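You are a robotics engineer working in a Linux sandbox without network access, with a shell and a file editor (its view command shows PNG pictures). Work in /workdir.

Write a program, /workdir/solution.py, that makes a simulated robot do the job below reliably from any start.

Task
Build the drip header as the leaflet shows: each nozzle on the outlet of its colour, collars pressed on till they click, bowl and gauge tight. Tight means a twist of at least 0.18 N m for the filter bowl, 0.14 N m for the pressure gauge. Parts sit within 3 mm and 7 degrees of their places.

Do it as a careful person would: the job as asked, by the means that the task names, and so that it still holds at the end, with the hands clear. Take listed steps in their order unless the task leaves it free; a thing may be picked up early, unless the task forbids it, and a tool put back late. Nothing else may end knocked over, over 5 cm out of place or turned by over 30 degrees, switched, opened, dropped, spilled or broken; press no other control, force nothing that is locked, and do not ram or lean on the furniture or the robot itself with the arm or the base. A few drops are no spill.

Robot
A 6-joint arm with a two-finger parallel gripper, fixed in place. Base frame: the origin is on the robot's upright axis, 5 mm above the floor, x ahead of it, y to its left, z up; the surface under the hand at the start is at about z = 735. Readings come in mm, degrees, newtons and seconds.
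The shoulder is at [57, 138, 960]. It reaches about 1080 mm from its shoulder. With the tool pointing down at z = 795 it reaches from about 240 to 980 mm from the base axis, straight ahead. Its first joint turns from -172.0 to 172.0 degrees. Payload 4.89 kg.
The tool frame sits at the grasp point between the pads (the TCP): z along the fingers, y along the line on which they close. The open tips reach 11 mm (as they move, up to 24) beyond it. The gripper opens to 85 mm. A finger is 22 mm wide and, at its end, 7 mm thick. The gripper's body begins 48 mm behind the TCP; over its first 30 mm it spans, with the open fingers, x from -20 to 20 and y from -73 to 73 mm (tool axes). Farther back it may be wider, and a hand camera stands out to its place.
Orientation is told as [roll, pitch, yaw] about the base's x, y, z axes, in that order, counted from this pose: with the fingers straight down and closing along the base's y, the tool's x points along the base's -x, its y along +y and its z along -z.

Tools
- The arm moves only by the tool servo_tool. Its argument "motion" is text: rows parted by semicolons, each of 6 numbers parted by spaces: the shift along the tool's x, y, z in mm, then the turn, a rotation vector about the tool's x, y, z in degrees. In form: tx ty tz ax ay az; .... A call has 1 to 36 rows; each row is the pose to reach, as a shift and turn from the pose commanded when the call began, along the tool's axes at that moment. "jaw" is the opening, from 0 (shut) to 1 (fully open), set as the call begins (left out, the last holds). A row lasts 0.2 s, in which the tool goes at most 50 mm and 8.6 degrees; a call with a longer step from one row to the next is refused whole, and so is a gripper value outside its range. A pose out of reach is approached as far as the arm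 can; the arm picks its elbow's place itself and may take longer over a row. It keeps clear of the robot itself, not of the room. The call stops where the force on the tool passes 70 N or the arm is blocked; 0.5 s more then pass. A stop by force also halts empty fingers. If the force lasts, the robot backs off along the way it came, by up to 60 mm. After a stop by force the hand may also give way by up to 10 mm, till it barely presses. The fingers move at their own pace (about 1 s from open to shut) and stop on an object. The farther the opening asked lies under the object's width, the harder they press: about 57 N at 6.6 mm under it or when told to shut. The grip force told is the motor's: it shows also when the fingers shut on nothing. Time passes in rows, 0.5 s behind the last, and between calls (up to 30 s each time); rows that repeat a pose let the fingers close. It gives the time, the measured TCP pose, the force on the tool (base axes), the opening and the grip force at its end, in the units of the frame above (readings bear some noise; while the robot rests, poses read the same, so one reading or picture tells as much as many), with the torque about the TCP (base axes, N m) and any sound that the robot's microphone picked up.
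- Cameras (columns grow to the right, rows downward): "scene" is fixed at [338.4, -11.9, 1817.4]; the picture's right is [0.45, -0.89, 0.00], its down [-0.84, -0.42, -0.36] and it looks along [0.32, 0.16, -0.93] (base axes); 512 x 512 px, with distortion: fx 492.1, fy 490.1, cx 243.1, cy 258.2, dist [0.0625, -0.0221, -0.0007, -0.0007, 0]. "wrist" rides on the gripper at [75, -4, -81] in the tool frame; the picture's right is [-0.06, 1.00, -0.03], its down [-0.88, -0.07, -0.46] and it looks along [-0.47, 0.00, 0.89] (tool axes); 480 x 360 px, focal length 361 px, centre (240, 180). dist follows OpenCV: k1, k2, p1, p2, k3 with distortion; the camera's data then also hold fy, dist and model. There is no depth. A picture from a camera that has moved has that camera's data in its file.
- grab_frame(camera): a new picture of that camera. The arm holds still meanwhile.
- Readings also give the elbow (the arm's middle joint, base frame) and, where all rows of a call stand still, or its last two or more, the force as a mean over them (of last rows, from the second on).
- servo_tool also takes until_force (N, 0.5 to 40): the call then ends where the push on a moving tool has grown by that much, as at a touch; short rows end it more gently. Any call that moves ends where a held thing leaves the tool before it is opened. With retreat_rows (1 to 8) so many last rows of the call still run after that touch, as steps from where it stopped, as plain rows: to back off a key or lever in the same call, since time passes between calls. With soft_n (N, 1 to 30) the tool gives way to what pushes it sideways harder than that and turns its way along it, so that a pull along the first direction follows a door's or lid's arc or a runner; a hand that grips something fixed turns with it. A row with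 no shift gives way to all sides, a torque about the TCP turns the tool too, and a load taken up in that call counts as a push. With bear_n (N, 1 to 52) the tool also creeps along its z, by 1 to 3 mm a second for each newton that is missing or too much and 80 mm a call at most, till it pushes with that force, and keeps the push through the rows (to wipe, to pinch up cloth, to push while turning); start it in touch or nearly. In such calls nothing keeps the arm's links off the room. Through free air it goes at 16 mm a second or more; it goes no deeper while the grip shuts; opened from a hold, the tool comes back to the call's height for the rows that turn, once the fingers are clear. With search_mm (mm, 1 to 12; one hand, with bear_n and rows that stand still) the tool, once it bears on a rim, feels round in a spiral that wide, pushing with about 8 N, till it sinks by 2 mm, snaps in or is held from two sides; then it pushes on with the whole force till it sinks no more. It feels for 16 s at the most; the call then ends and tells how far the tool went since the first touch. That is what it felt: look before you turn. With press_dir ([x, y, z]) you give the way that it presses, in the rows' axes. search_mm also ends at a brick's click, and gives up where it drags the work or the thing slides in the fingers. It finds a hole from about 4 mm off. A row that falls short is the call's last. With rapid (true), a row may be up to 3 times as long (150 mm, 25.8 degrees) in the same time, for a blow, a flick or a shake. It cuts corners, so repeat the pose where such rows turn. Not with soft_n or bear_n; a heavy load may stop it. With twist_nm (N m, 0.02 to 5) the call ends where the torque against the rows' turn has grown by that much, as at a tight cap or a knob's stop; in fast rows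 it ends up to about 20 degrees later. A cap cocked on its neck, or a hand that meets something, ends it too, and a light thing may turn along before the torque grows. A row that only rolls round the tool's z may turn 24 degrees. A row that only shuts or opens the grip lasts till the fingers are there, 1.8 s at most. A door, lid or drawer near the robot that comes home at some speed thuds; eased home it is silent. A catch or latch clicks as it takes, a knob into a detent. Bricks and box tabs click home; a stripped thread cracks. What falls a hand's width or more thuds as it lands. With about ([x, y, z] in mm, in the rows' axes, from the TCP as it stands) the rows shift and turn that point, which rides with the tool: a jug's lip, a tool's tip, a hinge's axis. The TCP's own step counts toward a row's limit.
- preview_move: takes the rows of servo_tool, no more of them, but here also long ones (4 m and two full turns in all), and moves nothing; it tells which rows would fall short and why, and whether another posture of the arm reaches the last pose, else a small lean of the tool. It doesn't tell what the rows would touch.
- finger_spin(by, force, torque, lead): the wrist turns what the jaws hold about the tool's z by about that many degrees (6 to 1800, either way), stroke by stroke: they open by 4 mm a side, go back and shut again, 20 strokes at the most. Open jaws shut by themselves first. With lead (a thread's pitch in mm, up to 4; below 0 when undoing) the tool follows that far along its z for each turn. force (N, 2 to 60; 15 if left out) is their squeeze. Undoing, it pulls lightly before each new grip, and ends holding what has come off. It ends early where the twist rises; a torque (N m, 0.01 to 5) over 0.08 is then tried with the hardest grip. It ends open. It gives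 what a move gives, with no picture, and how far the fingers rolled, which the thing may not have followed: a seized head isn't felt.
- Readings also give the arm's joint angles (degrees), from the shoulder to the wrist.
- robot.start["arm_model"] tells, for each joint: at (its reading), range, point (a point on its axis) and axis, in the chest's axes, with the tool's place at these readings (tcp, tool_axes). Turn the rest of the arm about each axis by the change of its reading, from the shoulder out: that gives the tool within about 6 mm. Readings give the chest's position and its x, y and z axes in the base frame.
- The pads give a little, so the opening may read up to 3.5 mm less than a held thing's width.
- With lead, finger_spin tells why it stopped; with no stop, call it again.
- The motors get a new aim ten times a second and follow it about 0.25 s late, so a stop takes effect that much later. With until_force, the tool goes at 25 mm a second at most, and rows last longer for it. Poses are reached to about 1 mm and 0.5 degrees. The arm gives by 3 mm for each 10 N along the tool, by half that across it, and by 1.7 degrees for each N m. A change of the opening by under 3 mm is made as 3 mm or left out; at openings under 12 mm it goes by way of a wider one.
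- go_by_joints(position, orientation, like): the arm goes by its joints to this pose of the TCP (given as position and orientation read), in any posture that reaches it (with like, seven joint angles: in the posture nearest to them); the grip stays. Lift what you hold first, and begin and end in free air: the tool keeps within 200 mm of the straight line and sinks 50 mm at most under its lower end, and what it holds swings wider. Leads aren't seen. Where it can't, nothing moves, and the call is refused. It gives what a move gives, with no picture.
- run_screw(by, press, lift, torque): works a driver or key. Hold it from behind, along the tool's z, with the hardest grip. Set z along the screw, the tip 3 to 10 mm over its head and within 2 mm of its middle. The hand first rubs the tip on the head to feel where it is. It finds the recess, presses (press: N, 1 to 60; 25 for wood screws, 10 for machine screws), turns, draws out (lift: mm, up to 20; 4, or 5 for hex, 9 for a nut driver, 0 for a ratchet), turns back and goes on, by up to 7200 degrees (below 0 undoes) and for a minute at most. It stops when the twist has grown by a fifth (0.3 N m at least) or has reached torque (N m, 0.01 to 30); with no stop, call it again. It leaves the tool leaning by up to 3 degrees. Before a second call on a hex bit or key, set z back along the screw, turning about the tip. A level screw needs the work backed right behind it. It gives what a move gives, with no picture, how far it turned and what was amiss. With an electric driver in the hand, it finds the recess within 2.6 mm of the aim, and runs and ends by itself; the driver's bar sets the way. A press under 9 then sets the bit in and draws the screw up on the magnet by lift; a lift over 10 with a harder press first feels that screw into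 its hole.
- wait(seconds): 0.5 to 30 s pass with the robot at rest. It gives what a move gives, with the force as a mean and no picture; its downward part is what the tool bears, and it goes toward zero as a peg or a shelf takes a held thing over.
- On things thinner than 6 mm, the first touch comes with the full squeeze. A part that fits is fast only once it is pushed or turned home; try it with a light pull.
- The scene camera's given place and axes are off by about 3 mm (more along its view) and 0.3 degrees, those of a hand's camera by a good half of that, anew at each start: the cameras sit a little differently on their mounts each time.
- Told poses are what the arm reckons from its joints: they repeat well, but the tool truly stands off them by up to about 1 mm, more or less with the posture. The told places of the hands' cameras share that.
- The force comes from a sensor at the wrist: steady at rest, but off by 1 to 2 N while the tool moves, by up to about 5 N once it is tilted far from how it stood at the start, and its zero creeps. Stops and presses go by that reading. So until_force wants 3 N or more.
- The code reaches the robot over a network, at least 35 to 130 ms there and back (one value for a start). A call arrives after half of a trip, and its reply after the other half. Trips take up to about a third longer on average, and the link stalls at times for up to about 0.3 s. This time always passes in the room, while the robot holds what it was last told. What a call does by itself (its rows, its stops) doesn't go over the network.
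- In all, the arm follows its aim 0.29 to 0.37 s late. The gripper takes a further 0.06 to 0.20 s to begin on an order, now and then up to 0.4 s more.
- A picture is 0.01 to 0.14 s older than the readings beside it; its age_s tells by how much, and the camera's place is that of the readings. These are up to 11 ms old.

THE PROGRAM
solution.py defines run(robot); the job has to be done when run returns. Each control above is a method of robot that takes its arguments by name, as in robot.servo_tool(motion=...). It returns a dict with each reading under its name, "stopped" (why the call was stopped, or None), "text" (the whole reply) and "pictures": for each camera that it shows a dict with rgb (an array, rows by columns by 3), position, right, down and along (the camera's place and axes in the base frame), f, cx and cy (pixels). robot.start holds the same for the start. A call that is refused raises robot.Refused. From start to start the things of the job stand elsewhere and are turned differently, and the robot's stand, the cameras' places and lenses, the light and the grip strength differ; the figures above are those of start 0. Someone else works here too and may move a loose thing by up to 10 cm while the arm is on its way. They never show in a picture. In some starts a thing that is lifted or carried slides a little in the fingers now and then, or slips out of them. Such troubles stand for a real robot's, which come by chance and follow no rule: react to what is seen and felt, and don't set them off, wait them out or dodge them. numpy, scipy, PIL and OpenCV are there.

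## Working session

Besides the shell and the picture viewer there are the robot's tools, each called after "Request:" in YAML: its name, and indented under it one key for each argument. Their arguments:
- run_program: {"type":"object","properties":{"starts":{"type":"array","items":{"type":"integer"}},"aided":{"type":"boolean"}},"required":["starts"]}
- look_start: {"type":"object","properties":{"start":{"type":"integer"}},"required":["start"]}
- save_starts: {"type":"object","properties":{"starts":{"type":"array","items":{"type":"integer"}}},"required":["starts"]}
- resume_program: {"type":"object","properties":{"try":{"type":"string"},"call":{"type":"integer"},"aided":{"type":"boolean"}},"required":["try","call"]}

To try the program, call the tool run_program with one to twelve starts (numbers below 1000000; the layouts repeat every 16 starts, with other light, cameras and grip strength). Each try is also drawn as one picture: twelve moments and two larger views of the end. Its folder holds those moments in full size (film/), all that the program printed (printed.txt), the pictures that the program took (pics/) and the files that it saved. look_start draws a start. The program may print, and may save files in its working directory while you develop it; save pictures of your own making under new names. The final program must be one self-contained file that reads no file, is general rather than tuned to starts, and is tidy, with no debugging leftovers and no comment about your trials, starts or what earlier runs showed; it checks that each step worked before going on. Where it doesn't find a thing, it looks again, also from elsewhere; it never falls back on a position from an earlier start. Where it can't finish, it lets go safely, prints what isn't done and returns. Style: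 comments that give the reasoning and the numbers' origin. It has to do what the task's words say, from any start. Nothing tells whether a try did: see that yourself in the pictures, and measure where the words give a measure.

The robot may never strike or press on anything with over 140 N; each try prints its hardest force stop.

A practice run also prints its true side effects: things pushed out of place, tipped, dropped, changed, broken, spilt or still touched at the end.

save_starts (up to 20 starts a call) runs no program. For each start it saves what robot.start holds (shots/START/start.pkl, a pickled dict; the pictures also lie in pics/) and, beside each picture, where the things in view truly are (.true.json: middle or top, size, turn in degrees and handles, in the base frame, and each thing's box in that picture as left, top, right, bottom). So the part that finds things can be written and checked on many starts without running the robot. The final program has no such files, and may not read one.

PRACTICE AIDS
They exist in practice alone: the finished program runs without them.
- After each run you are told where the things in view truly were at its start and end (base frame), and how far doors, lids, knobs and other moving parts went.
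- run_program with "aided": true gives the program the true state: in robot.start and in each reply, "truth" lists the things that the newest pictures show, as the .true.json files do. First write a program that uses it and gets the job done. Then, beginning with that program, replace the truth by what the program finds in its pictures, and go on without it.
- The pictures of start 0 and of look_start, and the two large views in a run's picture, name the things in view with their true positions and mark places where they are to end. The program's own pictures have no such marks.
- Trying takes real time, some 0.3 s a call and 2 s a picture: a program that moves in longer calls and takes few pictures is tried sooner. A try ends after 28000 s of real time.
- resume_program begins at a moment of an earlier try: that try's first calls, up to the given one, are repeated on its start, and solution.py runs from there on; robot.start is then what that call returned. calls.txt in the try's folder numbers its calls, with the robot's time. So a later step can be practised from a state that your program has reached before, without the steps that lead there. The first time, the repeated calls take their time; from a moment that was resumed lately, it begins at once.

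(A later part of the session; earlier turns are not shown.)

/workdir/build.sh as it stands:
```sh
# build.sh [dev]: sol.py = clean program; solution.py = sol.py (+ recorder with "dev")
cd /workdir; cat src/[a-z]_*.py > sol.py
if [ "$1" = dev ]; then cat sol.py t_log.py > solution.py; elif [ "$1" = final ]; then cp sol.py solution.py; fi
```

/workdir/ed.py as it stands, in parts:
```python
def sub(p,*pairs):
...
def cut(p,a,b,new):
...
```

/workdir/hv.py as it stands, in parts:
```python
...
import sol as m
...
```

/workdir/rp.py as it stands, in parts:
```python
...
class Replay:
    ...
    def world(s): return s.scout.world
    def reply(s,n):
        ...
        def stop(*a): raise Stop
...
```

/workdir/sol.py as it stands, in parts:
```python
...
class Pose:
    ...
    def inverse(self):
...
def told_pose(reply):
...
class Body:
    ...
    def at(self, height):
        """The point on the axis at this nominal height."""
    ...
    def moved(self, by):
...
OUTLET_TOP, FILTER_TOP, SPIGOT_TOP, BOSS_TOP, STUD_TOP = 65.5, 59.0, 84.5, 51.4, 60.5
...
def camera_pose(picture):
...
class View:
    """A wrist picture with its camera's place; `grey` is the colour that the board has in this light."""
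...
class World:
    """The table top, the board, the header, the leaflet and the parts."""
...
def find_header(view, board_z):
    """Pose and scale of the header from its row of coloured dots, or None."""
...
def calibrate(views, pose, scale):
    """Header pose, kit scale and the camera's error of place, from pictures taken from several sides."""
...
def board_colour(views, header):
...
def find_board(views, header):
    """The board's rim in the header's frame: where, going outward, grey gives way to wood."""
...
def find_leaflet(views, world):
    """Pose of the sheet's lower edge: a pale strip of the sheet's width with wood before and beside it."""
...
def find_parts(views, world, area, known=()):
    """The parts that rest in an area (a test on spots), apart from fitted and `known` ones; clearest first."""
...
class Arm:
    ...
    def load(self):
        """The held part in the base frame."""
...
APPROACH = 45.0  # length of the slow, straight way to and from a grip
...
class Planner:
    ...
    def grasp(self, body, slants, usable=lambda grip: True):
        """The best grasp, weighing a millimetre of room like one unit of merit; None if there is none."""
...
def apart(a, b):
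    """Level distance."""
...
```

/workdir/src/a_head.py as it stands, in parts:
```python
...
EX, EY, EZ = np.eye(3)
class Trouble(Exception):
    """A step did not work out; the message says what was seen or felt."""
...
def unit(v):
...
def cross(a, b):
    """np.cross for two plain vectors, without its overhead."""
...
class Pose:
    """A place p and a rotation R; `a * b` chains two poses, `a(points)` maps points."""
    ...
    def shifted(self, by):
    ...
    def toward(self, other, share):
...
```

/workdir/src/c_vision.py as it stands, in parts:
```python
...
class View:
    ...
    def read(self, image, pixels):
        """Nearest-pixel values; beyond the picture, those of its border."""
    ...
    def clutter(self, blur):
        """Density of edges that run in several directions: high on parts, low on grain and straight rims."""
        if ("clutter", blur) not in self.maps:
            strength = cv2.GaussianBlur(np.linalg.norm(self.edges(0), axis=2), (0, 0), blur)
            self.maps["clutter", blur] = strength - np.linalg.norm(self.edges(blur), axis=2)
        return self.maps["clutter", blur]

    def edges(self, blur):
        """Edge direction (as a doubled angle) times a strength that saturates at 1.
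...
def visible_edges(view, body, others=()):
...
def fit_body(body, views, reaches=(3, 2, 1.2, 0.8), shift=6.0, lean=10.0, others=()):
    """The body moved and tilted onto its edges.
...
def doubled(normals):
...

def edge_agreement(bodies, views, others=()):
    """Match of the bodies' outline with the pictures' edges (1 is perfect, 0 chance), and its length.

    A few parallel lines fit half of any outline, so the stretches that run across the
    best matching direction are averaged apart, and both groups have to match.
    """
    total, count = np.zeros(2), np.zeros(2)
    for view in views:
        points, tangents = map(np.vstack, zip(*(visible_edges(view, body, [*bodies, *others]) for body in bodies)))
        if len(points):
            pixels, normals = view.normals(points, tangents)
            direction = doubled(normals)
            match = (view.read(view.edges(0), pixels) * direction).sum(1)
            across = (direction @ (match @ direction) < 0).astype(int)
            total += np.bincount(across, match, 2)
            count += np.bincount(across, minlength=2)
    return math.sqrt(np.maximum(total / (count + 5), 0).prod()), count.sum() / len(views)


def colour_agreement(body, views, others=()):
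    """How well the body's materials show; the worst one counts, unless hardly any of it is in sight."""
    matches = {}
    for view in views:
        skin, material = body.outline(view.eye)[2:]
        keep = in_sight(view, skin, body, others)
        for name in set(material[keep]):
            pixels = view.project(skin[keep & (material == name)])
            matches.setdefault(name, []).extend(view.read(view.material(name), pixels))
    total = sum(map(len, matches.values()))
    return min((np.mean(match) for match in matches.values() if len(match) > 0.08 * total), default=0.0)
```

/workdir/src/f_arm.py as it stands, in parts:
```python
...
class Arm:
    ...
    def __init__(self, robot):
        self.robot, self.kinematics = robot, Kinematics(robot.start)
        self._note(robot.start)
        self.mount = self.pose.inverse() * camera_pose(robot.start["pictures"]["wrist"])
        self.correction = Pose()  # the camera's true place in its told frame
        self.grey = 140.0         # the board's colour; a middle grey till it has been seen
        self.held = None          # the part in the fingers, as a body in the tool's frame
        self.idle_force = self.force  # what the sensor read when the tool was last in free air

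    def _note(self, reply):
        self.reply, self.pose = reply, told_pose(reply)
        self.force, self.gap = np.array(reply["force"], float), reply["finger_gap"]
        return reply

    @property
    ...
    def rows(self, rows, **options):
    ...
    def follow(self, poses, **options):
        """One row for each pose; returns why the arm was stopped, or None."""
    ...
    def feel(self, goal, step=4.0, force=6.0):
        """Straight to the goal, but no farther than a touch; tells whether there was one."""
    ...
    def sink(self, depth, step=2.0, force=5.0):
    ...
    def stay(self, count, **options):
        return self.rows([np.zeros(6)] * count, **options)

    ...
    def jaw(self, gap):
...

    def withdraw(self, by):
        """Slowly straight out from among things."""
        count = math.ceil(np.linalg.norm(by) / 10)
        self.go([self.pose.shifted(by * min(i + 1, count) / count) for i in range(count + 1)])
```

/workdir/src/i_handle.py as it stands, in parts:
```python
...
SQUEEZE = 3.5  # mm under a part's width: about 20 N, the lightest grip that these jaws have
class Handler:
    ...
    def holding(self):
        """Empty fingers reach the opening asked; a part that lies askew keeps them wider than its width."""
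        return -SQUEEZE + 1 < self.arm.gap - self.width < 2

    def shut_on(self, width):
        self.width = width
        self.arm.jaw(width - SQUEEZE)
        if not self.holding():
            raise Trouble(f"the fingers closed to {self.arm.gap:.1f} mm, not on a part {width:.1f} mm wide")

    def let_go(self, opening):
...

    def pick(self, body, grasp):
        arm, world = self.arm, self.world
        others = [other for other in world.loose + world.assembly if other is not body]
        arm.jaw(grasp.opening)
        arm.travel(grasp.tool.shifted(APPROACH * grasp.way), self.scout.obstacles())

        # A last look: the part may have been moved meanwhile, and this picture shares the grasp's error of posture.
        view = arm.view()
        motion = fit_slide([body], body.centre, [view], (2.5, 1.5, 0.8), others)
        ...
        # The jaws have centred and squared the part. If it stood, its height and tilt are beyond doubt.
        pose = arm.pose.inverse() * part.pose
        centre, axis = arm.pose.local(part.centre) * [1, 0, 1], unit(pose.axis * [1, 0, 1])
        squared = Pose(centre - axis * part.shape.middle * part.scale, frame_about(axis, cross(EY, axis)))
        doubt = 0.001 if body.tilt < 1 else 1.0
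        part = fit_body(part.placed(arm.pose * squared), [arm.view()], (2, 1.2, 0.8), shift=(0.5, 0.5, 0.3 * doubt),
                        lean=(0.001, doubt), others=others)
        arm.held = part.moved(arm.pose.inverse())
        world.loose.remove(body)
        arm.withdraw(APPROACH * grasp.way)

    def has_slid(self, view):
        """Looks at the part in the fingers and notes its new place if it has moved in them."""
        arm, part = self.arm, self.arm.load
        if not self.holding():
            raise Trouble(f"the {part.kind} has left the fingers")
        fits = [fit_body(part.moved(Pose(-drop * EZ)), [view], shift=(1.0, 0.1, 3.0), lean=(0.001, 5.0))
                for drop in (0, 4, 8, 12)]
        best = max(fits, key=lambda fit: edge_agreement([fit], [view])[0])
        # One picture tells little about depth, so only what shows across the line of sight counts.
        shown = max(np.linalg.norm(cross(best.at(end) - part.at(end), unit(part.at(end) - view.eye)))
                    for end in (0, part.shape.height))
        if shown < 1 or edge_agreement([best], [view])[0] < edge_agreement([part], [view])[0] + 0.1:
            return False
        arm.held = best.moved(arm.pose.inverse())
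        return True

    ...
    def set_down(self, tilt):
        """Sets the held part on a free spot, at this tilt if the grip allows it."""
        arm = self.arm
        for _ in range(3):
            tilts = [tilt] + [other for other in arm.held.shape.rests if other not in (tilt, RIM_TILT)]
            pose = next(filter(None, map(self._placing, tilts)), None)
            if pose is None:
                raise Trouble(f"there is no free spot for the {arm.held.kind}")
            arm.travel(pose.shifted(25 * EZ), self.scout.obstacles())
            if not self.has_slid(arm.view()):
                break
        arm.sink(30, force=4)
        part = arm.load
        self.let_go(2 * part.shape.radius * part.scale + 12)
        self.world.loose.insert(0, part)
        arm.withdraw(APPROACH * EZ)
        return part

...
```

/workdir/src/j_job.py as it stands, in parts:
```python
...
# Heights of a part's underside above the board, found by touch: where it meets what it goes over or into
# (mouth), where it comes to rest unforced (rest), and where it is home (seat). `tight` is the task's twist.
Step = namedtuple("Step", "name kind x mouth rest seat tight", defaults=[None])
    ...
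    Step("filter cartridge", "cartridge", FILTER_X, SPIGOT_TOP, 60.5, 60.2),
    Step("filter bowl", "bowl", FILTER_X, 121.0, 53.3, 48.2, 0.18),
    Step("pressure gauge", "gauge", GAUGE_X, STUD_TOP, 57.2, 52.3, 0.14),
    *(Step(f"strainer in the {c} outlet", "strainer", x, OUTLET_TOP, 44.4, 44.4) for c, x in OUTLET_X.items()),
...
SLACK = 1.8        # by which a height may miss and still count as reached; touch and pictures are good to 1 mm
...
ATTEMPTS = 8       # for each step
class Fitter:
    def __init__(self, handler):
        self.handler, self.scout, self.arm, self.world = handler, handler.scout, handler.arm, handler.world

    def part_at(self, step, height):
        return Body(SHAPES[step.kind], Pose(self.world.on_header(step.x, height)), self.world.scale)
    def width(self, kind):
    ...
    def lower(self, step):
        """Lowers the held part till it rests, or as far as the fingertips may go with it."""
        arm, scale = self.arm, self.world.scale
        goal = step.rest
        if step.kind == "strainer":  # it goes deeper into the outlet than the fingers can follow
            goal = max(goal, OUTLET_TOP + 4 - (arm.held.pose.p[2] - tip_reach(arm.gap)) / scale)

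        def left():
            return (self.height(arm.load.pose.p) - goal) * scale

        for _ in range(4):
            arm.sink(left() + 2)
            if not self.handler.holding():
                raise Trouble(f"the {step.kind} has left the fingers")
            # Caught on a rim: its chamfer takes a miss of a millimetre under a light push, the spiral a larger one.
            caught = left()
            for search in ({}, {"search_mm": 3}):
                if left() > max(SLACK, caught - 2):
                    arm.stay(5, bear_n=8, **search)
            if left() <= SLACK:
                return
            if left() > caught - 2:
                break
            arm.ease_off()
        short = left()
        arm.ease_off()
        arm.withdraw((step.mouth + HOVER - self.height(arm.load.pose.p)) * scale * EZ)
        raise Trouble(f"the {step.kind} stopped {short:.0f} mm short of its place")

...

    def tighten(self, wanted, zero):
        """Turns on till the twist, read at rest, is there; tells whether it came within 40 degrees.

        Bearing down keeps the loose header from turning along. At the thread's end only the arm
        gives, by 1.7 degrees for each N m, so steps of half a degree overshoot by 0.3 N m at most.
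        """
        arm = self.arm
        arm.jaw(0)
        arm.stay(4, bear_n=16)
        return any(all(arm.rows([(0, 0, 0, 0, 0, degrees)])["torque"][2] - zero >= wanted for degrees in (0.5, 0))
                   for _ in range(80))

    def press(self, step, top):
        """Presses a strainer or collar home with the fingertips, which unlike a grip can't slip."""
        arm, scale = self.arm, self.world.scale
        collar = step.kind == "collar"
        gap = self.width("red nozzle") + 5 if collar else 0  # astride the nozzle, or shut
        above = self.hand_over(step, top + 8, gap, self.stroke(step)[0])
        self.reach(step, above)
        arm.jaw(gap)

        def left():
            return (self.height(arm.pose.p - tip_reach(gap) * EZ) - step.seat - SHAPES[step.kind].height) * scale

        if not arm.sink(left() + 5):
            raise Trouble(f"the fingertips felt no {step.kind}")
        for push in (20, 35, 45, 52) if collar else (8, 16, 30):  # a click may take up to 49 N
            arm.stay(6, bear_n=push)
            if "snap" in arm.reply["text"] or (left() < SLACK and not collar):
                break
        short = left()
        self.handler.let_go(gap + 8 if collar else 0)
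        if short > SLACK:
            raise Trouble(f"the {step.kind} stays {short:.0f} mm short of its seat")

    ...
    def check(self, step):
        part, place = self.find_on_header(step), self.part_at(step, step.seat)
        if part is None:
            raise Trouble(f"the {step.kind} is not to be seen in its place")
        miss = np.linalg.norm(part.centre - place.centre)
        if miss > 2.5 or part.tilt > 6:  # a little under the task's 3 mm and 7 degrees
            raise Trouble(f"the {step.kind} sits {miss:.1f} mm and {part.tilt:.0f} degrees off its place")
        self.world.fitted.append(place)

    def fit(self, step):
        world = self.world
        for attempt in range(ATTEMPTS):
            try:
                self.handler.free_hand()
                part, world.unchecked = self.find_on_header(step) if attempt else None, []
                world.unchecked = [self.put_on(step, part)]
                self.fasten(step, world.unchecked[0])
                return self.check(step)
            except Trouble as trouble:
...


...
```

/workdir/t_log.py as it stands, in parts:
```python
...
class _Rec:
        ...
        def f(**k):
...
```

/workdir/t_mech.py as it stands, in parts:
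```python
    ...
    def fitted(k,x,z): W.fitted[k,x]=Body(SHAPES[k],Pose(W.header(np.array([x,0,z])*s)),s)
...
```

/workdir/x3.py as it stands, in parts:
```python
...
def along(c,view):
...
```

```bash
cd /workdir && head -c 500 runs/016_start6/pics/004_wrist.json; echo; cat > x5.py <<'EOF'
import json,glob,cv2,numpy as np,pickle,resource,time,sys
import sol as m
def rss(t): print(t,resource.getrusage(resource.RUSAGE_SELF).ru_maxrss//1024,'MB',round(time.process_time(),1),'s',flush=True)
rss('import')
d='runs/016_start6/pics/'
start=pickle.load(open('shots/6/start.pkl','rb'))
mount=m.told_pose(start).inverse()*m.camera_pose(start['pictures']['wrist'])
pics=[dict(json.load(open(f[:-3]+'json')),rgb=cv2.imread(f)[:,:,::-1].copy()) for f in sorted(glob.glob(d+'*wrist.png'))[1:]]
pose,scale=m.find_header(m.View(pics[0],mount,85),745.)
views=[m.View(p,mount,85) for p in pics[1:8]]
pose,scale,corr=m.calibrate(views,pose,scale); grey=m.board_colour(views,pose); w=m.World(pose,scale); rss('cal')
views=[m.View(p,mount,85,corr,grey) for p in pics[8:]]
w.board=m.find_board(views,w.frame); w.leaflet=m.find_leaflet(views,w); rss('leaflet')
parts=m.find_parts(views,w,lambda s:m.apart(s,w.frame.p)>=0); rss('parts')
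print([(b.kind,round(b.tilt)) for b in parts]); print(sum(a.nbytes for v in views for a in v.maps.values())>>20,{k:a.dtype for k,a in views[3].maps.items()})
EOF
python x5.py
```

```text
{"position": [579.0, 233.0, 1032.5], "right": [-0.8028, 0.5963, 0.0021], "down": [0.5269, 0.7076, 0.4708], "along": [0.2792, 0.379, -0.8822], "f": 303.8, "cx": 240.0, "cy": 180.0, "age_s": 0.038}
import 82 MB 0.4 s
cal 125 MB 1.2 s
leaflet 151 MB 1.4 s
parts 408 MB 27.7 s
[('cartridge', 0), ('collar', 0), ('collar', 2), ('collar', 1), ('red nozzle', 1), ('blue nozzle', 1), ('green nozzle', 1), ('collar', 14), ('yellow nozzle', 2), ('strainer', 4), ('strainer', 6), ('strainer', 4), ('strainer', 5), ('gauge', 4), ('bowl', 105), ('strainer', 2)]
220 {'grey': dtype('float32'), 'orange': dtype('float32'), 'black': dtype('float32'), ('edges', 0): dtype('float32'), ('edges', 2.5): dtype('float32'), ('edges', 10): dtype('float32'), ('clutter', 10): dtype('float32'), ('edges', 1.5): dtype('float32'), np.str_('white'): dtype('float32'), np.str_('brass'): dtype('float32'), ('edges', 6): dtype('float32'), ('clutter', 6): dtype('float32'), ('edges', 8): dtype('float32'), ('clutter', 8): dtype('float32'), 'red': dtype('float32'), 'yellow': dtype('float32'), 'blue': dtype('float32'), 'green': dtype('float32')}
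```

```bash
cd /workdir && cat ed.py && python - <<'EOF'
from ed import *
V='src/c_vision.py'
cut(V,'def edge_agreement(','def colour_agreement(','''def edge_matches(bodies, view, others=()):
    """For each point of the bodies' outline: its match with the picture's edges (1 is perfect, 0 chance), its direction."""
    points, tangents = map(np.vstack, zip(*(visible_edges(view, body, [*bodies, *others]) for body in bodies)))
    pixels, normals = view.normals(points, tangents)
    return (view.read(view.edges(0), pixels) * doubled(normals)).sum(1), doubled(normals)


def edge_agreement(bodies, views, others=()):
    """Mean match of the bodies' outline with the pictures' edges, and its length.

    A few parallel lines fit half of any outline, so the stretches that run across the
    best matching direction are averaged apart, and both groups have to match.
    """
    total, count = np.zeros(2), np.zeros(2)
    for view in views:
        match, direction = edge_matches(bodies, view, others)
        across = (direction @ (match @ direction) < 0).astype(int)
        total += np.bincount(across, match, 2)
        count += np.bincount(across, minlength=2)
    return math.sqrt(np.maximum(total / (count + 5), 0).prod()), count.sum() / len(views)


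''')
sub(V,'''            strength = cv2.GaussianBlur(np.linalg.norm(self.edges(0), axis=2), (0, 0), blur)
            self.maps["clutter", blur] = strength - np.linalg.norm(self.edges(blur), axis=2)
''','''            strength = cv2.GaussianBlur(np.linalg.norm(self.edges(0), axis=2), (0, 0), blur)
            self.maps["clutter", blur] = strength - np.linalg.norm(cv2.GaussianBlur(self.edges(0), (0, 0), blur), axis=2)
''')

A='src/f_arm.py'
sub(A,'''        self._note(robot.start)
''','''        self.clicks = 0  # heard so far
        self._note(robot.start)
''')
sub(A,'''reply["finger_gap"]
        return reply''','''reply["finger_gap"]
        self.clicks += bool(re.search("heard:.*(snap|click)", reply.get("text", "")))
        return reply''')
cut(A,'    def withdraw(self, by):',None,'''    def withdraw(self, by):
        """Straight out from among things, slowly at first; if something holds the hand back, it goes in again."""
        start = self.pose
        for _ in range(2):  # once, the end of a push may feel like a pull
            way = [self.pose.toward(start.shifted(by), min(row / 12, 1) ** 2) for row in range(1, 14)]
            if not self.follow(way, until_force=6):
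                self.idle_force = self.force
                return
        self.feel(start, step=1)
        raise Trouble("something holds the hand back")
''')

H='src/i_handle.py'
sub(H,'''        """Empty fingers reach the opening asked; a part that lies askew keeps them wider than its width."""
        return -SQUEEZE + 1 < self.arm.gap - self.width < 2
''','''        """The pads give by up to 3.5 mm; a part that lies askew keeps the fingers wider than its width."""
        return self.arm.reply["gripper_force"] > 5 and -4 < self.arm.gap - self.width < 2

    def check_grip(self):
        if not self.holding():
            raise Trouble(f"the {self.arm.held.kind} has left the fingers")
''')
sub(H,'''    def pick(self, body, grasp):''','''    def lift(self, by):
        """Lifts the held part out. One that is fast is let go, or the header would come along."""
        part = self.arm.load
        try:
            self.arm.withdraw(by)
        except Trouble:
            self.let_go(self.width + 8)
            self.world.unchecked = [part]
            raise
        self.check_grip()

    def pick(self, body, grasp):''')
sub(H,'''        world.loose.remove(body)
        arm.withdraw(APPROACH * grasp.way)''','''        world.loose.remove(body)
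        self.lift(APPROACH * grasp.way)''')
cut(H,'''        if not self.holding():
            raise Trouble(f"the {part.kind} has left''','''        arm.held = best.moved''','''        self.check_grip()

        def match(body):  # little of it shows between the fingers, so a short outline counts for less
            matches = edge_matches([body], view)[0]
            return matches.sum() / (len(matches) + 10)

        best = max((fit_body(part.moved(Pose(-drop * EZ)), [view], (2, 1.2, 0.8), shift=(1.0, 0.1, 2.0), lean=(0.001, 5.0))
                    for drop in (0, 3, 6)), key=match)
        # One picture tells little about depth, so only what shows across the line of sight counts.
        shown = max(np.linalg.norm(cross(best.at(end) - part.at(end), unit(part.at(end) - view.eye)))
                    for end in (0, part.shape.height))
        if shown < 1 or match(best) < match(part) + 0.2:
            return False
''')
sub(H,"arm.sink(30, force=4)","arm.sink(38, force=4)")

J='src/j_job.py'
sub(J,'''# (mouth), where it comes to rest unforced (rest), and where it is home (seat). `tight` is the task's twist.''',
'''# (mouth), where it is far enough on to be let go (rest), and where it is home (seat). `tight` is the task's twist.''')
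sub(J,"121.0, 53.3, 48.2","121.0, FILTER_TOP, 48.2")
sub(J,"STUD_TOP, 57.2, 52.3","STUD_TOP, 57.8, 52.3")
sub(J,'''            if not self.handler.holding():
                raise Trouble(f"the {step.kind} has left the fingers")
''','''            self.handler.check_grip()
''')
sub(J,"        arm.withdraw((step.mouth","        self.handler.lift((step.mouth")
cut(J,'    def tighten(self','    def press(self','''    def tighten(self, wanted, zero):
        """Turns on till the part is firm and the twist, read at rest, is there; tells whether that came within 45 degrees.

        Bearing down keeps the loose header from turning along. The twist grows slowly while the
        seal is squeezed. At the thread's end only the arm gives, by 1.7 degrees for each N m, so
        there a step of half a degree makes it jump, by some 0.3 N m at most.
        """
        arm = self.arm

        def twist_after(degrees):
            return arm.rows([(0, 0, 0, 0, 0, degrees)])["torque"][2] - zero

        arm.jaw(0)
        twist = arm.stay(4, bear_n=16)["torque"][2] - zero
        for _ in range(90):
            before, twist = twist, twist_after(0.5)
            firm = twist > before + 0.06 or twist > 2 * wanted
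            if firm and twist >= wanted and twist_after(0) >= wanted:
                return True
        return False

''')
sub(A,"        return self.rows([np.zeros(6)] * count, **options)","        return self.rows([np.zeros(6)] * count, **options)")
cut(J,'''        if not arm.sink(left() + 5):''','''        short = left()
        self.handler.let_go(gap''','''        def home():  # a collar clicks in its last millimetre, so only the sound tells
            return arm.clicks > self.earlier_clicks if collar else left() < SLACK

        if not arm.sink(left() + 5):
            raise Trouble(f"the fingertips felt no {step.kind}")
        for push in (20, 35, 52) if collar else (8, 20, 35, 52):  # a push fit may take up to 49 N
            arm.stay(6, bear_n=push)
            if home():
                break
        else:  # the sensor's zero may have crept: 3 mm of the arm's spring add 10 N, more than any fit takes
            arm.rows([(0, 0, deeper, 0, 0, 0) for deeper in (1, 2, 3, 3, 3)])
''')
sub(J,'''handler.arm, handler.world
''','''handler.arm, handler.world
        self.earlier_clicks = 0  # those heard before the step in hand
''')
sub(J,'''        self.world.fitted.append(place)
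''','''        self.world.fitted.append(place)
        self.world.unchecked = []
''')
sub(J,'''        world = self.world
        for attempt in range(ATTEMPTS):''','''        world, self.earlier_clicks = self.world, self.arm.clicks
        for attempt in range(ATTEMPTS):''')
EOF
sed -n 1,40p src/a_head.py
```

```text
def sub(p,*pairs):
    s=open(p).read()
    for a,b in zip(pairs[::2],pairs[1::2]):
        assert s.count(a)==1,(p,a,s.count(a)); s=s.replace(a,b)
    open(p,'w').write(s)
def cut(p,a,b,new):
    s=open(p).read(); i=s.index(a); j=s.index(b,i) if b else len(s); open(p,'w').write(s[:i]+new+s[j:])
import functools
import itertools
import math
from collections import namedtuple

import cv2
import numpy as np
from scipy.spatial.transform import Rotation

EX, EY, EZ = np.eye(3)


class Trouble(Exception):
    """A step did not work out; the message says what was seen or felt."""


# --------------------------------------------------------------------------
# Geometry
# --------------------------------------------------------------------------

def unit(v):
    return np.asarray(v, float) / (np.linalg.norm(v) + 1e-12)


def turn(axis, degrees):
    """Rotation matrix about an axis."""
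    return cv2.Rodrigues(unit(axis) * math.radians(degrees))[0]


def turn_vector(degrees):
    """Rotation matrix of a rotation vector."""
    return cv2.Rodrigues(np.radians(np.asarray(degrees, float)))[0]


def cross(a, b):
    """np.cross for two plain vectors, without its overhead."""
    return np.array([a[1] * b[2] - a[2] * b[1], a[2] * b[0] - a[0] * b[2], a[0] * b[1] - a[1] * b[0]])


def angle(a, b):
```

```bash
cd /workdir && python - <<'EOF'
from ed import *
J='src/j_job.py'
sub('src/a_head.py',"import math\n","import math\nimport re\n")
sub(J,"for push in (20, 35, 52) if collar else (8, 20, 35, 52):  # a push fit may take up to 49 N","for push in (20, 35, 45, 52) if collar else (8, 16, 30):  # a click may take up to 49 N")
sub(J,'''        else:  # the sensor's zero may have crept: 3 mm of the arm's spring add 10 N, more than any fit takes
''','''        if collar and not home():  # the sensor's zero may have crept; 3 mm of the arm's spring add 10 N
''')
EOF
sh build.sh dev && python -c "import sol" && python x5.py
```

```text
import 82 MB 0.4 s
cal 124 MB 1.3 s
leaflet 150 MB 1.4 s
parts 351 MB 26.6 s
[('cartridge', 0), ('collar', 0), ('collar', 2), ('collar', 1), ('red nozzle', 1), ('blue nozzle', 1), ('green nozzle', 1), ('collar', 14), ('yellow nozzle', 2), ('strainer', 4), ('strainer', 6), ('strainer', 4), ('strainer', 5), ('gauge', 4), ('bowl', 105), ('strainer', 2)]
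164 {'grey': dtype('float32'), 'orange': dtype('float32'), 'black': dtype('float32'), ('edges', 0): dtype('float32'), ('edges', 2.5): dtype('float32'), ('clutter', 10): dtype('float32'), ('edges', 1.5): dtype('float32'), np.str_('white'): dtype('float32'), np.str_('brass'): dtype('float32'), ('clutter', 6): dtype('float32'), ('clutter', 8): dtype('float32'), 'red': dtype('float32'), 'yellow': dtype('float32'), 'blue': dtype('float32'), 'green': dtype('float32')}
```

Request:
run_program:
  starts: [1,2,6,9,11,12,14,15]
  aided: true

```text
start 1: the program ran to its end; ended at 1451 s after 719 calls; force stops 0; side effects: none; picture: runs/017_start1/film.png
truly, at the start (base frame, mm): filter cartridge middle [384.0, 586.0, 779.0], turned -93.0 degrees; mesh strainer middle [280.0, 453.0, 772.0], turned -175.0 degrees; red drip nozzle middle [502.0, -181.0, 773.0], turned -53.0 degrees; mesh strainer middle [487.0, 417.0, 772.0], turned -46.0 degrees; yellow drip nozzle middle [578.0, -129.0, 759.0], turned -55.0 degrees; mesh strainer middle [382.0, 440.0, 772.0], turned -132.0 degrees; blue drip nozzle middle [793.0, -222.0, 773.0], turned -119.0 degrees; mesh strainer middle [269.0, 528.0, 764.0], turned 46.0 degrees; green drip nozzle middle [721.0, -66.0, 781.0], turned -4.0 degrees; filter bowl middle [390.0, 524.0, 797.0], turned -99.0 degrees; pressure gauge middle [463.0, 456.0, 772.0], turned -34.0 degrees; locking collar middle [752.0, 157.0, 761.0], turned 128.0 degrees; locking collar middle [813.0, -108.0, 770.0], turned -115.0 degrees; locking collar middle [656.0, 86.0, 770.0], turned -63.0 degrees; locking collar middle [904.0, -143.0, 761.0], turned 79.0 degrees; canning lid middle [243.0, 798.0, 962.0], turned 24.0 degrees
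truly, at the end (base frame, mm): filter cartridge middle [446.0, 273.0, 846.0], turned -29.0 degrees; red drip nozzle middle [519.0, 163.0, 846.0], turned 91.0 degrees; yellow drip nozzle middle [551.0, 116.0, 846.0], turned 170.0 degrees; blue drip nozzle middle [582.0, 69.0, 846.0], turned 25.0 degrees; green drip nozzle middle [613.0, 22.0, 846.0], turned 129.0 degrees; filter bowl middle [446.0, 274.0, 844.0], turned -176.0 degrees; pressure gauge middle [485.0, 215.0, 823.0], turned 119.0 degrees; locking collar middle [520.0, 163.0, 827.0], turned -120.0 degrees; locking collar middle [551.0, 116.0, 827.0], turned 20.0 degrees; locking collar middle [613.0, 22.0, 827.0], turned 180.0 degrees; locking collar middle [582.0, 69.0, 827.0], turned -149.0 degrees; drip header pipe middle [526.0, 154.0, 799.0], turned -56.0 degrees; drip header board middle [567.0, 179.0, 753.0], turned -56.0 degrees
719 The header is built.
719 real 1750 cpu 59

start 2: the program ran to its end; ended at 1636 s after 877 calls; force stops 0; side effects: none; picture: runs/017_start2/film.png
truly, at the start (base frame, mm): filter cartridge middle [758.0, -78.0, 785.0], turned -159.0 degrees; mesh strainer middle [451.0, 391.0, 769.0], turned 161.0 degrees; red drip nozzle middle [500.0, 435.0, 778.0], turned 170.0 degrees; mesh strainer middle [644.0, 267.0, 769.0], turned -144.0 degrees; yellow drip nozzle middle [652.0, -15.0, 770.0], turned 100.0 degrees; mesh strainer middle [438.0, 607.0, 760.0], turned -51.0 degrees; blue drip nozzle middle [1010.0, -161.0, 755.0], turned 45.0 degrees; mesh strainer middle [546.0, 493.0, 769.0], turned 45.0 degrees; green drip nozzle middle [666.0, -122.0, 770.0], turned 44.0 degrees; filter bowl middle [479.0, 568.0, 779.0], turned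 71.0 degrees; pressure gauge middle [330.0, 546.0, 763.0], turned -178.0 degrees; locking collar middle [791.0, 159.0, 766.0], turned -32.0 degrees; locking collar middle [912.0, -176.0, 763.0], turned -103.0 degrees; locking collar middle [909.0, -58.0, 766.0], turned 164.0 degrees; locking collar middle [831.0, 42.0, 766.0], turned 172.0 degrees
truly, at the end (base frame, mm): filter cartridge middle [539.0, 309.0, 848.0], turned -25.0 degrees; red drip nozzle middle [619.0, 191.0, 848.0], turned -110.0 degrees; yellow drip nozzle middle [653.0, 142.0, 848.0], turned -136.0 degrees; blue drip nozzle middle [687.0, 92.0, 848.0], turned -159.0 degrees; green drip nozzle middle [720.0, 42.0, 848.0], turned 177.0 degrees; filter bowl middle [539.0, 310.0, 846.0], turned -30.0 degrees; pressure gauge middle [582.0, 247.0, 823.0], turned -96.0 degrees; locking collar middle [653.0, 142.0, 827.0], turned 80.0 degrees; locking collar middle [720.0, 42.0, 827.0], turned -108.0 degrees; locking collar middle [686.0, 92.0, 827.0], turned -73.0 degrees; locking collar middle [619.0, 192.0, 827.0], turned -43.0 degrees; drip header pipe middle [626.0, 182.0, 798.0], turned -56.0 degrees; drip header board middle [665.0, 205.0, 749.0], turned -56.0 degrees
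686 collar on the red outlet: the arm was stopped on its way: stopped in row 10: the held thing left the tool; the commanded pose is now the measured one
687 collar on the red outlet: there is no place from which to look at [522. 333. 777.]
877 The header is built.
877 real 1940 cpu 73

start 6: the program ran to its end; ended at 1502 s after 751 calls; force stops 0; side effects: none; picture: runs/017_start6/film.png
truly, at the start (base frame, mm): filter cartridge middle [935.0, 142.0, 778.0], turned -115.0 degrees; mesh strainer middle [491.0, 546.0, 763.0], turned -163.0 degrees; red drip nozzle middle [856.0, 154.0, 772.0], turned 143.0 degrees; mesh strainer middle [262.0, 637.0, 763.0], turned -33.0 degrees; yellow drip nozzle middle [292.0, 555.0, 772.0], turned 145.0 degrees; mesh strainer middle [436.0, 583.0, 763.0], turned -90.0 degrees; blue drip nozzle middle [864.0, 194.0, 772.0], turned -119.0 degrees; mesh strainer middle [291.0, 622.0, 763.0], turned -148.0 degrees; green drip nozzle middle [636.0, 162.0, 763.0], turned -165.0 degrees; filter bowl middle [356.0, 496.0, 768.0], turned -64.0 degrees; pressure gauge middle [358.0, 724.0, 763.0], turned 117.0 degrees; locking collar middle [644.0, 496.0, 761.0], turned 97.0 degrees; locking collar middle [906.0, 251.0, 761.0], turned -123.0 degrees; locking collar middle [992.0, 211.0, 761.0], turned 167.0 degrees; locking collar middle [882.0, 344.0, 761.0], turned 48.0 degrees
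truly, at the end (base frame, mm): filter cartridge middle [482.0, 467.0, 836.0], turned 17.0 degrees; red drip nozzle middle [587.0, 389.0, 836.0], turned -94.0 degrees; yellow drip nozzle middle [631.0, 355.0, 836.0], turned -142.0 degrees; blue drip nozzle middle [676.0, 322.0, 836.0], turned 14.0 degrees; green drip nozzle middle [720.0, 289.0, 836.0], turned -42.0 degrees; filter bowl middle [482.0, 468.0, 834.0], turned 175.0 degrees; pressure gauge middle [538.0, 426.0, 814.0], turned -91.0 degrees; locking collar middle [631.0, 355.0, 817.0], turned -161.0 degrees; locking collar middle [587.0, 389.0, 817.0], turned 0.0 degrees; locking collar middle [675.0, 322.0, 817.0], turned -70.0 degrees; locking collar middle [720.0, 289.0, 817.0], turned 172.0 degrees; drip header pipe middle [595.0, 382.0, 790.0], turned -37.0 degrees; drip header board middle [628.0, 419.0, 744.0], turned -37.0 degrees
751 The header is built.
751 real 2076 cpu 68

start 9: the program ran to its end; ended at 1282 s after 689 calls; force stops 0; side effects: none; picture: runs/017_start9/film.png
truly, at the start (base frame, mm): filter cartridge middle [156.0, 545.0, 761.0], turned -27.0 degrees; mesh strainer middle [477.0, 513.0, 746.0], turned 136.0 degrees; red drip nozzle middle [642.0, -64.0, 755.0], turned -146.0 degrees; mesh strainer middle [241.0, 555.0, 746.0], turned 118.0 degrees; yellow drip nozzle middle [741.0, 27.0, 764.0], turned 115.0 degrees; mesh strainer middle [257.0, 456.0, 755.0], turned -39.0 degrees; blue drip nozzle middle [851.0, -117.0, 755.0], turned -127.0 degrees; mesh strainer middle [341.0, 453.0, 755.0], turned 41.0 degrees; green drip nozzle middle [573.0, 38.0, 755.0], turned -137.0 degrees; filter bowl middle [322.0, 596.0, 760.0], turned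 131.0 degrees; pressure gauge middle [574.0, 319.0, 755.0], turned 122.0 degrees; locking collar middle [755.0, 226.0, 748.0], turned 144.0 degrees; locking collar middle [772.0, 144.0, 753.0], turned -105.0 degrees; locking collar middle [785.0, 1.0, 753.0], turned 140.0 degrees; locking collar middle [820.0, 130.0, 753.0], turned 152.0 degrees; drip header pipe middle [540.0, 225.0, 781.0], turned -46.0 degrees
truly, at the end (base frame, mm): filter cartridge middle [444.0, 325.0, 827.0], turned 27.0 degrees; red drip nozzle middle [535.0, 232.0, 827.0], turned -1.0 degrees; yellow drip nozzle middle [573.0, 192.0, 827.0], turned -111.0 degrees; blue drip nozzle middle [611.0, 154.0, 827.0], turned 17.0 degrees; green drip nozzle middle [650.0, 114.0, 827.0], turned -3.0 degrees; filter bowl middle [444.0, 325.0, 825.0], turned -71.0 degrees; pressure gauge middle [492.0, 276.0, 805.0], turned 111.0 degrees; locking collar middle [650.0, 114.0, 808.0], turned -119.0 degrees; locking collar middle [573.0, 193.0, 808.0], turned 15.0 degrees; locking collar middle [535.0, 232.0, 808.0], turned -85.0 degrees; locking collar middle [611.0, 153.0, 808.0], turned -82.0 degrees; drip header pipe middle [542.0, 224.0, 781.0], turned -46.0 degrees; drip header board middle [577.0, 255.0, 736.0], turned -46.0 degrees
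689 The header is built.
689 real 1653 cpu 61

start 11: the program ran to its end; ended at 1555 s after 806 calls; force stops 0; side effects: none; picture: runs/017_start11/film.png
truly, at the start (base frame, mm): filter cartridge middle [811.0, -207.0, 775.0], turned -106.0 degrees; mesh strainer middle [560.0, 474.0, 759.0], turned 120.0 degrees; red drip nozzle middle [722.0, -186.0, 760.0], turned -15.0 degrees; mesh strainer middle [515.0, 545.0, 759.0], turned -21.0 degrees; yellow drip nozzle middle [866.0, -121.0, 769.0], turned 142.0 degrees; mesh strainer middle [612.0, 498.0, 743.0], turned -57.0 degrees; blue drip nozzle middle [518.0, 441.0, 769.0], turned -51.0 degrees; mesh strainer middle [574.0, 364.0, 759.0], turned -171.0 degrees; green drip nozzle middle [689.0, -90.0, 760.0], turned -52.0 degrees; filter bowl middle [422.0, 521.0, 764.0], turned -170.0 degrees; pressure gauge middle [639.0, 293.0, 758.0], turned -168.0 degrees; locking collar middle [790.0, 88.0, 756.0], turned -29.0 degrees; locking collar middle [927.0, -44.0, 756.0], turned 38.0 degrees; locking collar middle [985.0, -162.0, 756.0], turned -83.0 degrees; locking collar middle [850.0, -271.0, 753.0], turned 140.0 degrees; drip header pipe middle [645.0, 132.0, 789.0], turned -57.0 degrees
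truly, at the end (base frame, mm): filter cartridge middle [563.0, 264.0, 840.0], turned 36.0 degrees; red drip nozzle middle [641.0, 141.0, 840.0], turned 128.0 degrees; yellow drip nozzle middle [675.0, 90.0, 840.0], turned -86.0 degrees; blue drip nozzle middle [708.0, 38.0, 840.0], turned 31.0 degrees; green drip nozzle middle [741.0, -14.0, 840.0], turned 80.0 degrees; filter bowl middle [562.0, 264.0, 838.0], turned -46.0 degrees; pressure gauge middle [604.0, 199.0, 815.0], turned 124.0 degrees; locking collar middle [674.0, 90.0, 819.0], turned 111.0 degrees; locking collar middle [708.0, 38.0, 819.0], turned 163.0 degrees; locking collar middle [741.0, -14.0, 819.0], turned 49.0 degrees; locking collar middle [641.0, 141.0, 819.0], turned -4.0 degrees; drip header pipe middle [648.0, 131.0, 789.0], turned -57.0 degrees; drip header board middle [689.0, 155.0, 739.0], turned -57.0 degrees
806 The header is built.
806 real 1926 cpu 67

start 12: the program ran to its end; ended at 1406 s after 743 calls; force stops 0; side effects: none; picture: runs/017_start12/film.png
truly, at the start (base frame, mm): filter cartridge middle [219.0, 539.0, 774.0], turned 78.0 degrees; mesh strainer middle [180.0, 469.0, 758.0], turned -85.0 degrees; red drip nozzle middle [638.0, -43.0, 768.0], turned 168.0 degrees; mesh strainer middle [295.0, 626.0, 758.0], turned 60.0 degrees; yellow drip nozzle middle [752.0, -76.0, 768.0], turned 24.0 degrees; mesh strainer middle [302.0, 540.0, 767.0], turned 31.0 degrees; blue drip nozzle middle [1000.0, 46.0, 768.0], turned -45.0 degrees; mesh strainer middle [412.0, 408.0, 767.0], turned -55.0 degrees; green drip nozzle middle [639.0, 40.0, 768.0], turned -39.0 degrees; filter bowl middle [264.0, 424.0, 775.0], turned -67.0 degrees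; pressure gauge middle [457.0, 513.0, 761.0], turned 70.0 degrees; locking collar middle [620.0, 312.0, 765.0], turned -8.0 degrees; locking collar middle [857.0, 138.0, 765.0], turned -146.0 degrees; locking collar middle [779.0, 131.0, 765.0], turned -157.0 degrees; locking collar middle [944.0, -16.0, 756.0], turned 44.0 degrees; drip header pipe middle [558.0, 237.0, 795.0], turned -39.0 degrees
truly, at the end (base frame, mm): filter cartridge middle [446.0, 331.0, 843.0], turned 148.0 degrees; red drip nozzle middle [551.0, 244.0, 843.0], turned -51.0 degrees; yellow drip nozzle middle [596.0, 208.0, 843.0], turned 174.0 degrees; blue drip nozzle middle [641.0, 171.0, 843.0], turned 80.0 degrees; green drip nozzle middle [685.0, 135.0, 843.0], turned 102.0 degrees; filter bowl middle [446.0, 330.0, 841.0], turned 32.0 degrees; pressure gauge middle [502.0, 284.0, 819.0], turned 119.0 degrees; locking collar middle [640.0, 171.0, 823.0], turned 113.0 degrees; locking collar middle [685.0, 135.0, 823.0], turned -15.0 degrees; locking collar middle [596.0, 208.0, 823.0], turned -47.0 degrees; locking collar middle [552.0, 244.0, 823.0], turned -176.0 degrees; drip header pipe middle [560.0, 237.0, 795.0], turned -39.0 degrees; drip header board middle [590.0, 271.0, 748.0], turned -39.0 degrees
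743 The header is built.
743 real 1637 cpu 59

start 14: the program ran to its end; ended at 1471 s after 776 calls; force stops 0; side effects: none; picture: runs/017_start14/film.png
truly, at the start (base frame, mm): filter cartridge middle [188.0, 460.0, 771.0], turned -26.0 degrees; mesh strainer middle [423.0, 517.0, 763.0], turned -173.0 degrees; red drip nozzle middle [825.0, 134.0, 773.0], turned -36.0 degrees; mesh strainer middle [548.0, 388.0, 763.0], turned -86.0 degrees; yellow drip nozzle middle [785.0, 18.0, 764.0], turned 168.0 degrees; mesh strainer middle [304.0, 413.0, 763.0], turned 121.0 degrees; blue drip nozzle middle [852.0, -8.0, 764.0], turned -118.0 degrees; mesh strainer middle [449.0, 463.0, 763.0], turned -129.0 degrees; green drip nozzle middle [778.0, 157.0, 773.0], turned 95.0 degrees; filter bowl middle [325.0, 591.0, 772.0], turned 57.0 degrees; pressure gauge middle [223.0, 499.0, 763.0], turned 32.0 degrees; locking collar middle [660.0, 416.0, 756.0], turned 40.0 degrees; locking collar middle [979.0, 168.0, 761.0], turned 69.0 degrees; locking collar middle [815.0, 276.0, 761.0], turned -7.0 degrees; locking collar middle [913.0, 46.0, 761.0], turned -27.0 degrees; drip header pipe middle [569.0, 287.0, 793.0], turned -33.0 degrees
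truly, at the end (base frame, mm): filter cartridge middle [439.0, 372.0, 844.0], turned 51.0 degrees; red drip nozzle middle [561.0, 294.0, 844.0], turned 101.0 degrees; yellow drip nozzle middle [612.0, 260.0, 844.0], turned -44.0 degrees; blue drip nozzle middle [663.0, 227.0, 844.0], turned 29.0 degrees; green drip nozzle middle [715.0, 193.0, 844.0], turned -128.0 degrees; filter bowl middle [439.0, 372.0, 842.0], turned 117.0 degrees; pressure gauge middle [504.0, 330.0, 819.0], turned 143.0 degrees; locking collar middle [612.0, 260.0, 823.0], turned 129.0 degrees; locking collar middle [715.0, 194.0, 823.0], turned -169.0 degrees; locking collar middle [663.0, 227.0, 823.0], turned 119.0 degrees; locking collar middle [561.0, 293.0, 823.0], turned 122.0 degrees; drip header pipe middle [571.0, 287.0, 793.0], turned -33.0 degrees; drip header board middle [599.0, 325.0, 743.0], turned -33.0 degrees
217 pressure gauge: the gauge is not where it was seen
776 The header is built.
776 real 1833 cpu 66

start 15: the program ran to its end; ended at 1535 s after 783 calls; force stops 0; side effects: none; picture: runs/017_start15/film.png
truly, at the start (base frame, mm): filter cartridge middle [603.0, 537.0, 790.0], turned 90.0 degrees; mesh strainer middle [651.0, 442.0, 774.0], turned 22.0 degrees; red drip nozzle middle [776.0, -61.0, 784.0], turned -22.0 degrees; mesh strainer middle [587.0, 621.0, 765.0], turned 121.0 degrees; yellow drip nozzle middle [724.0, -185.0, 775.0], turned -149.0 degrees; mesh strainer middle [637.0, 494.0, 774.0], turned -154.0 degrees; blue drip nozzle middle [865.0, -286.0, 760.0], turned -14.0 degrees; mesh strainer middle [441.0, 453.0, 765.0], turned -44.0 degrees; green drip nozzle middle [698.0, -71.0, 775.0], turned 20.0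 degrees; filter bowl middle [506.0, 382.0, 779.0], turned -163.0 degrees; pressure gauge middle [523.0, 565.0, 774.0], turned 18.0 degrees; locking collar middle [795.0, 201.0, 772.0], turned 180.0 degrees; locking collar middle [860.0, -173.0, 772.0], turned -150.0 degrees; locking collar middle [1031.0, -160.0, 763.0], turned -95.0 degrees; locking collar middle [928.0, -7.0, 772.0], turned 150.0 degrees; drip header pipe middle [678.0, 170.0, 803.0], turned -59.0 degrees
truly, at the end (base frame, mm): filter cartridge middle [603.0, 302.0, 853.0], turned 170.0 degrees; red drip nozzle middle [675.0, 179.0, 853.0], turned 98.0 degrees; yellow drip nozzle middle [706.0, 127.0, 853.0], turned -7.0 degrees; blue drip nozzle middle [736.0, 76.0, 853.0], turned 127.0 degrees; green drip nozzle middle [766.0, 24.0, 853.0], turned 151.0 degrees; filter bowl middle [603.0, 301.0, 851.0], turned 106.0 degrees; pressure gauge middle [641.0, 236.0, 829.0], turned 51.0 degrees; locking collar middle [766.0, 24.0, 833.0], turned -77.0 degrees; locking collar middle [675.0, 179.0, 833.0], turned -20.0 degrees; locking collar middle [705.0, 127.0, 833.0], turned 12.0 degrees; locking collar middle [736.0, 75.0, 833.0], turned -90.0 degrees; drip header pipe middle [681.0, 169.0, 803.0], turned -60.0 degrees; drip header board middle [721.0, 190.0, 754.0], turned -59.0 degrees
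783 The header is built.
783 real 1946 cpu 62
```

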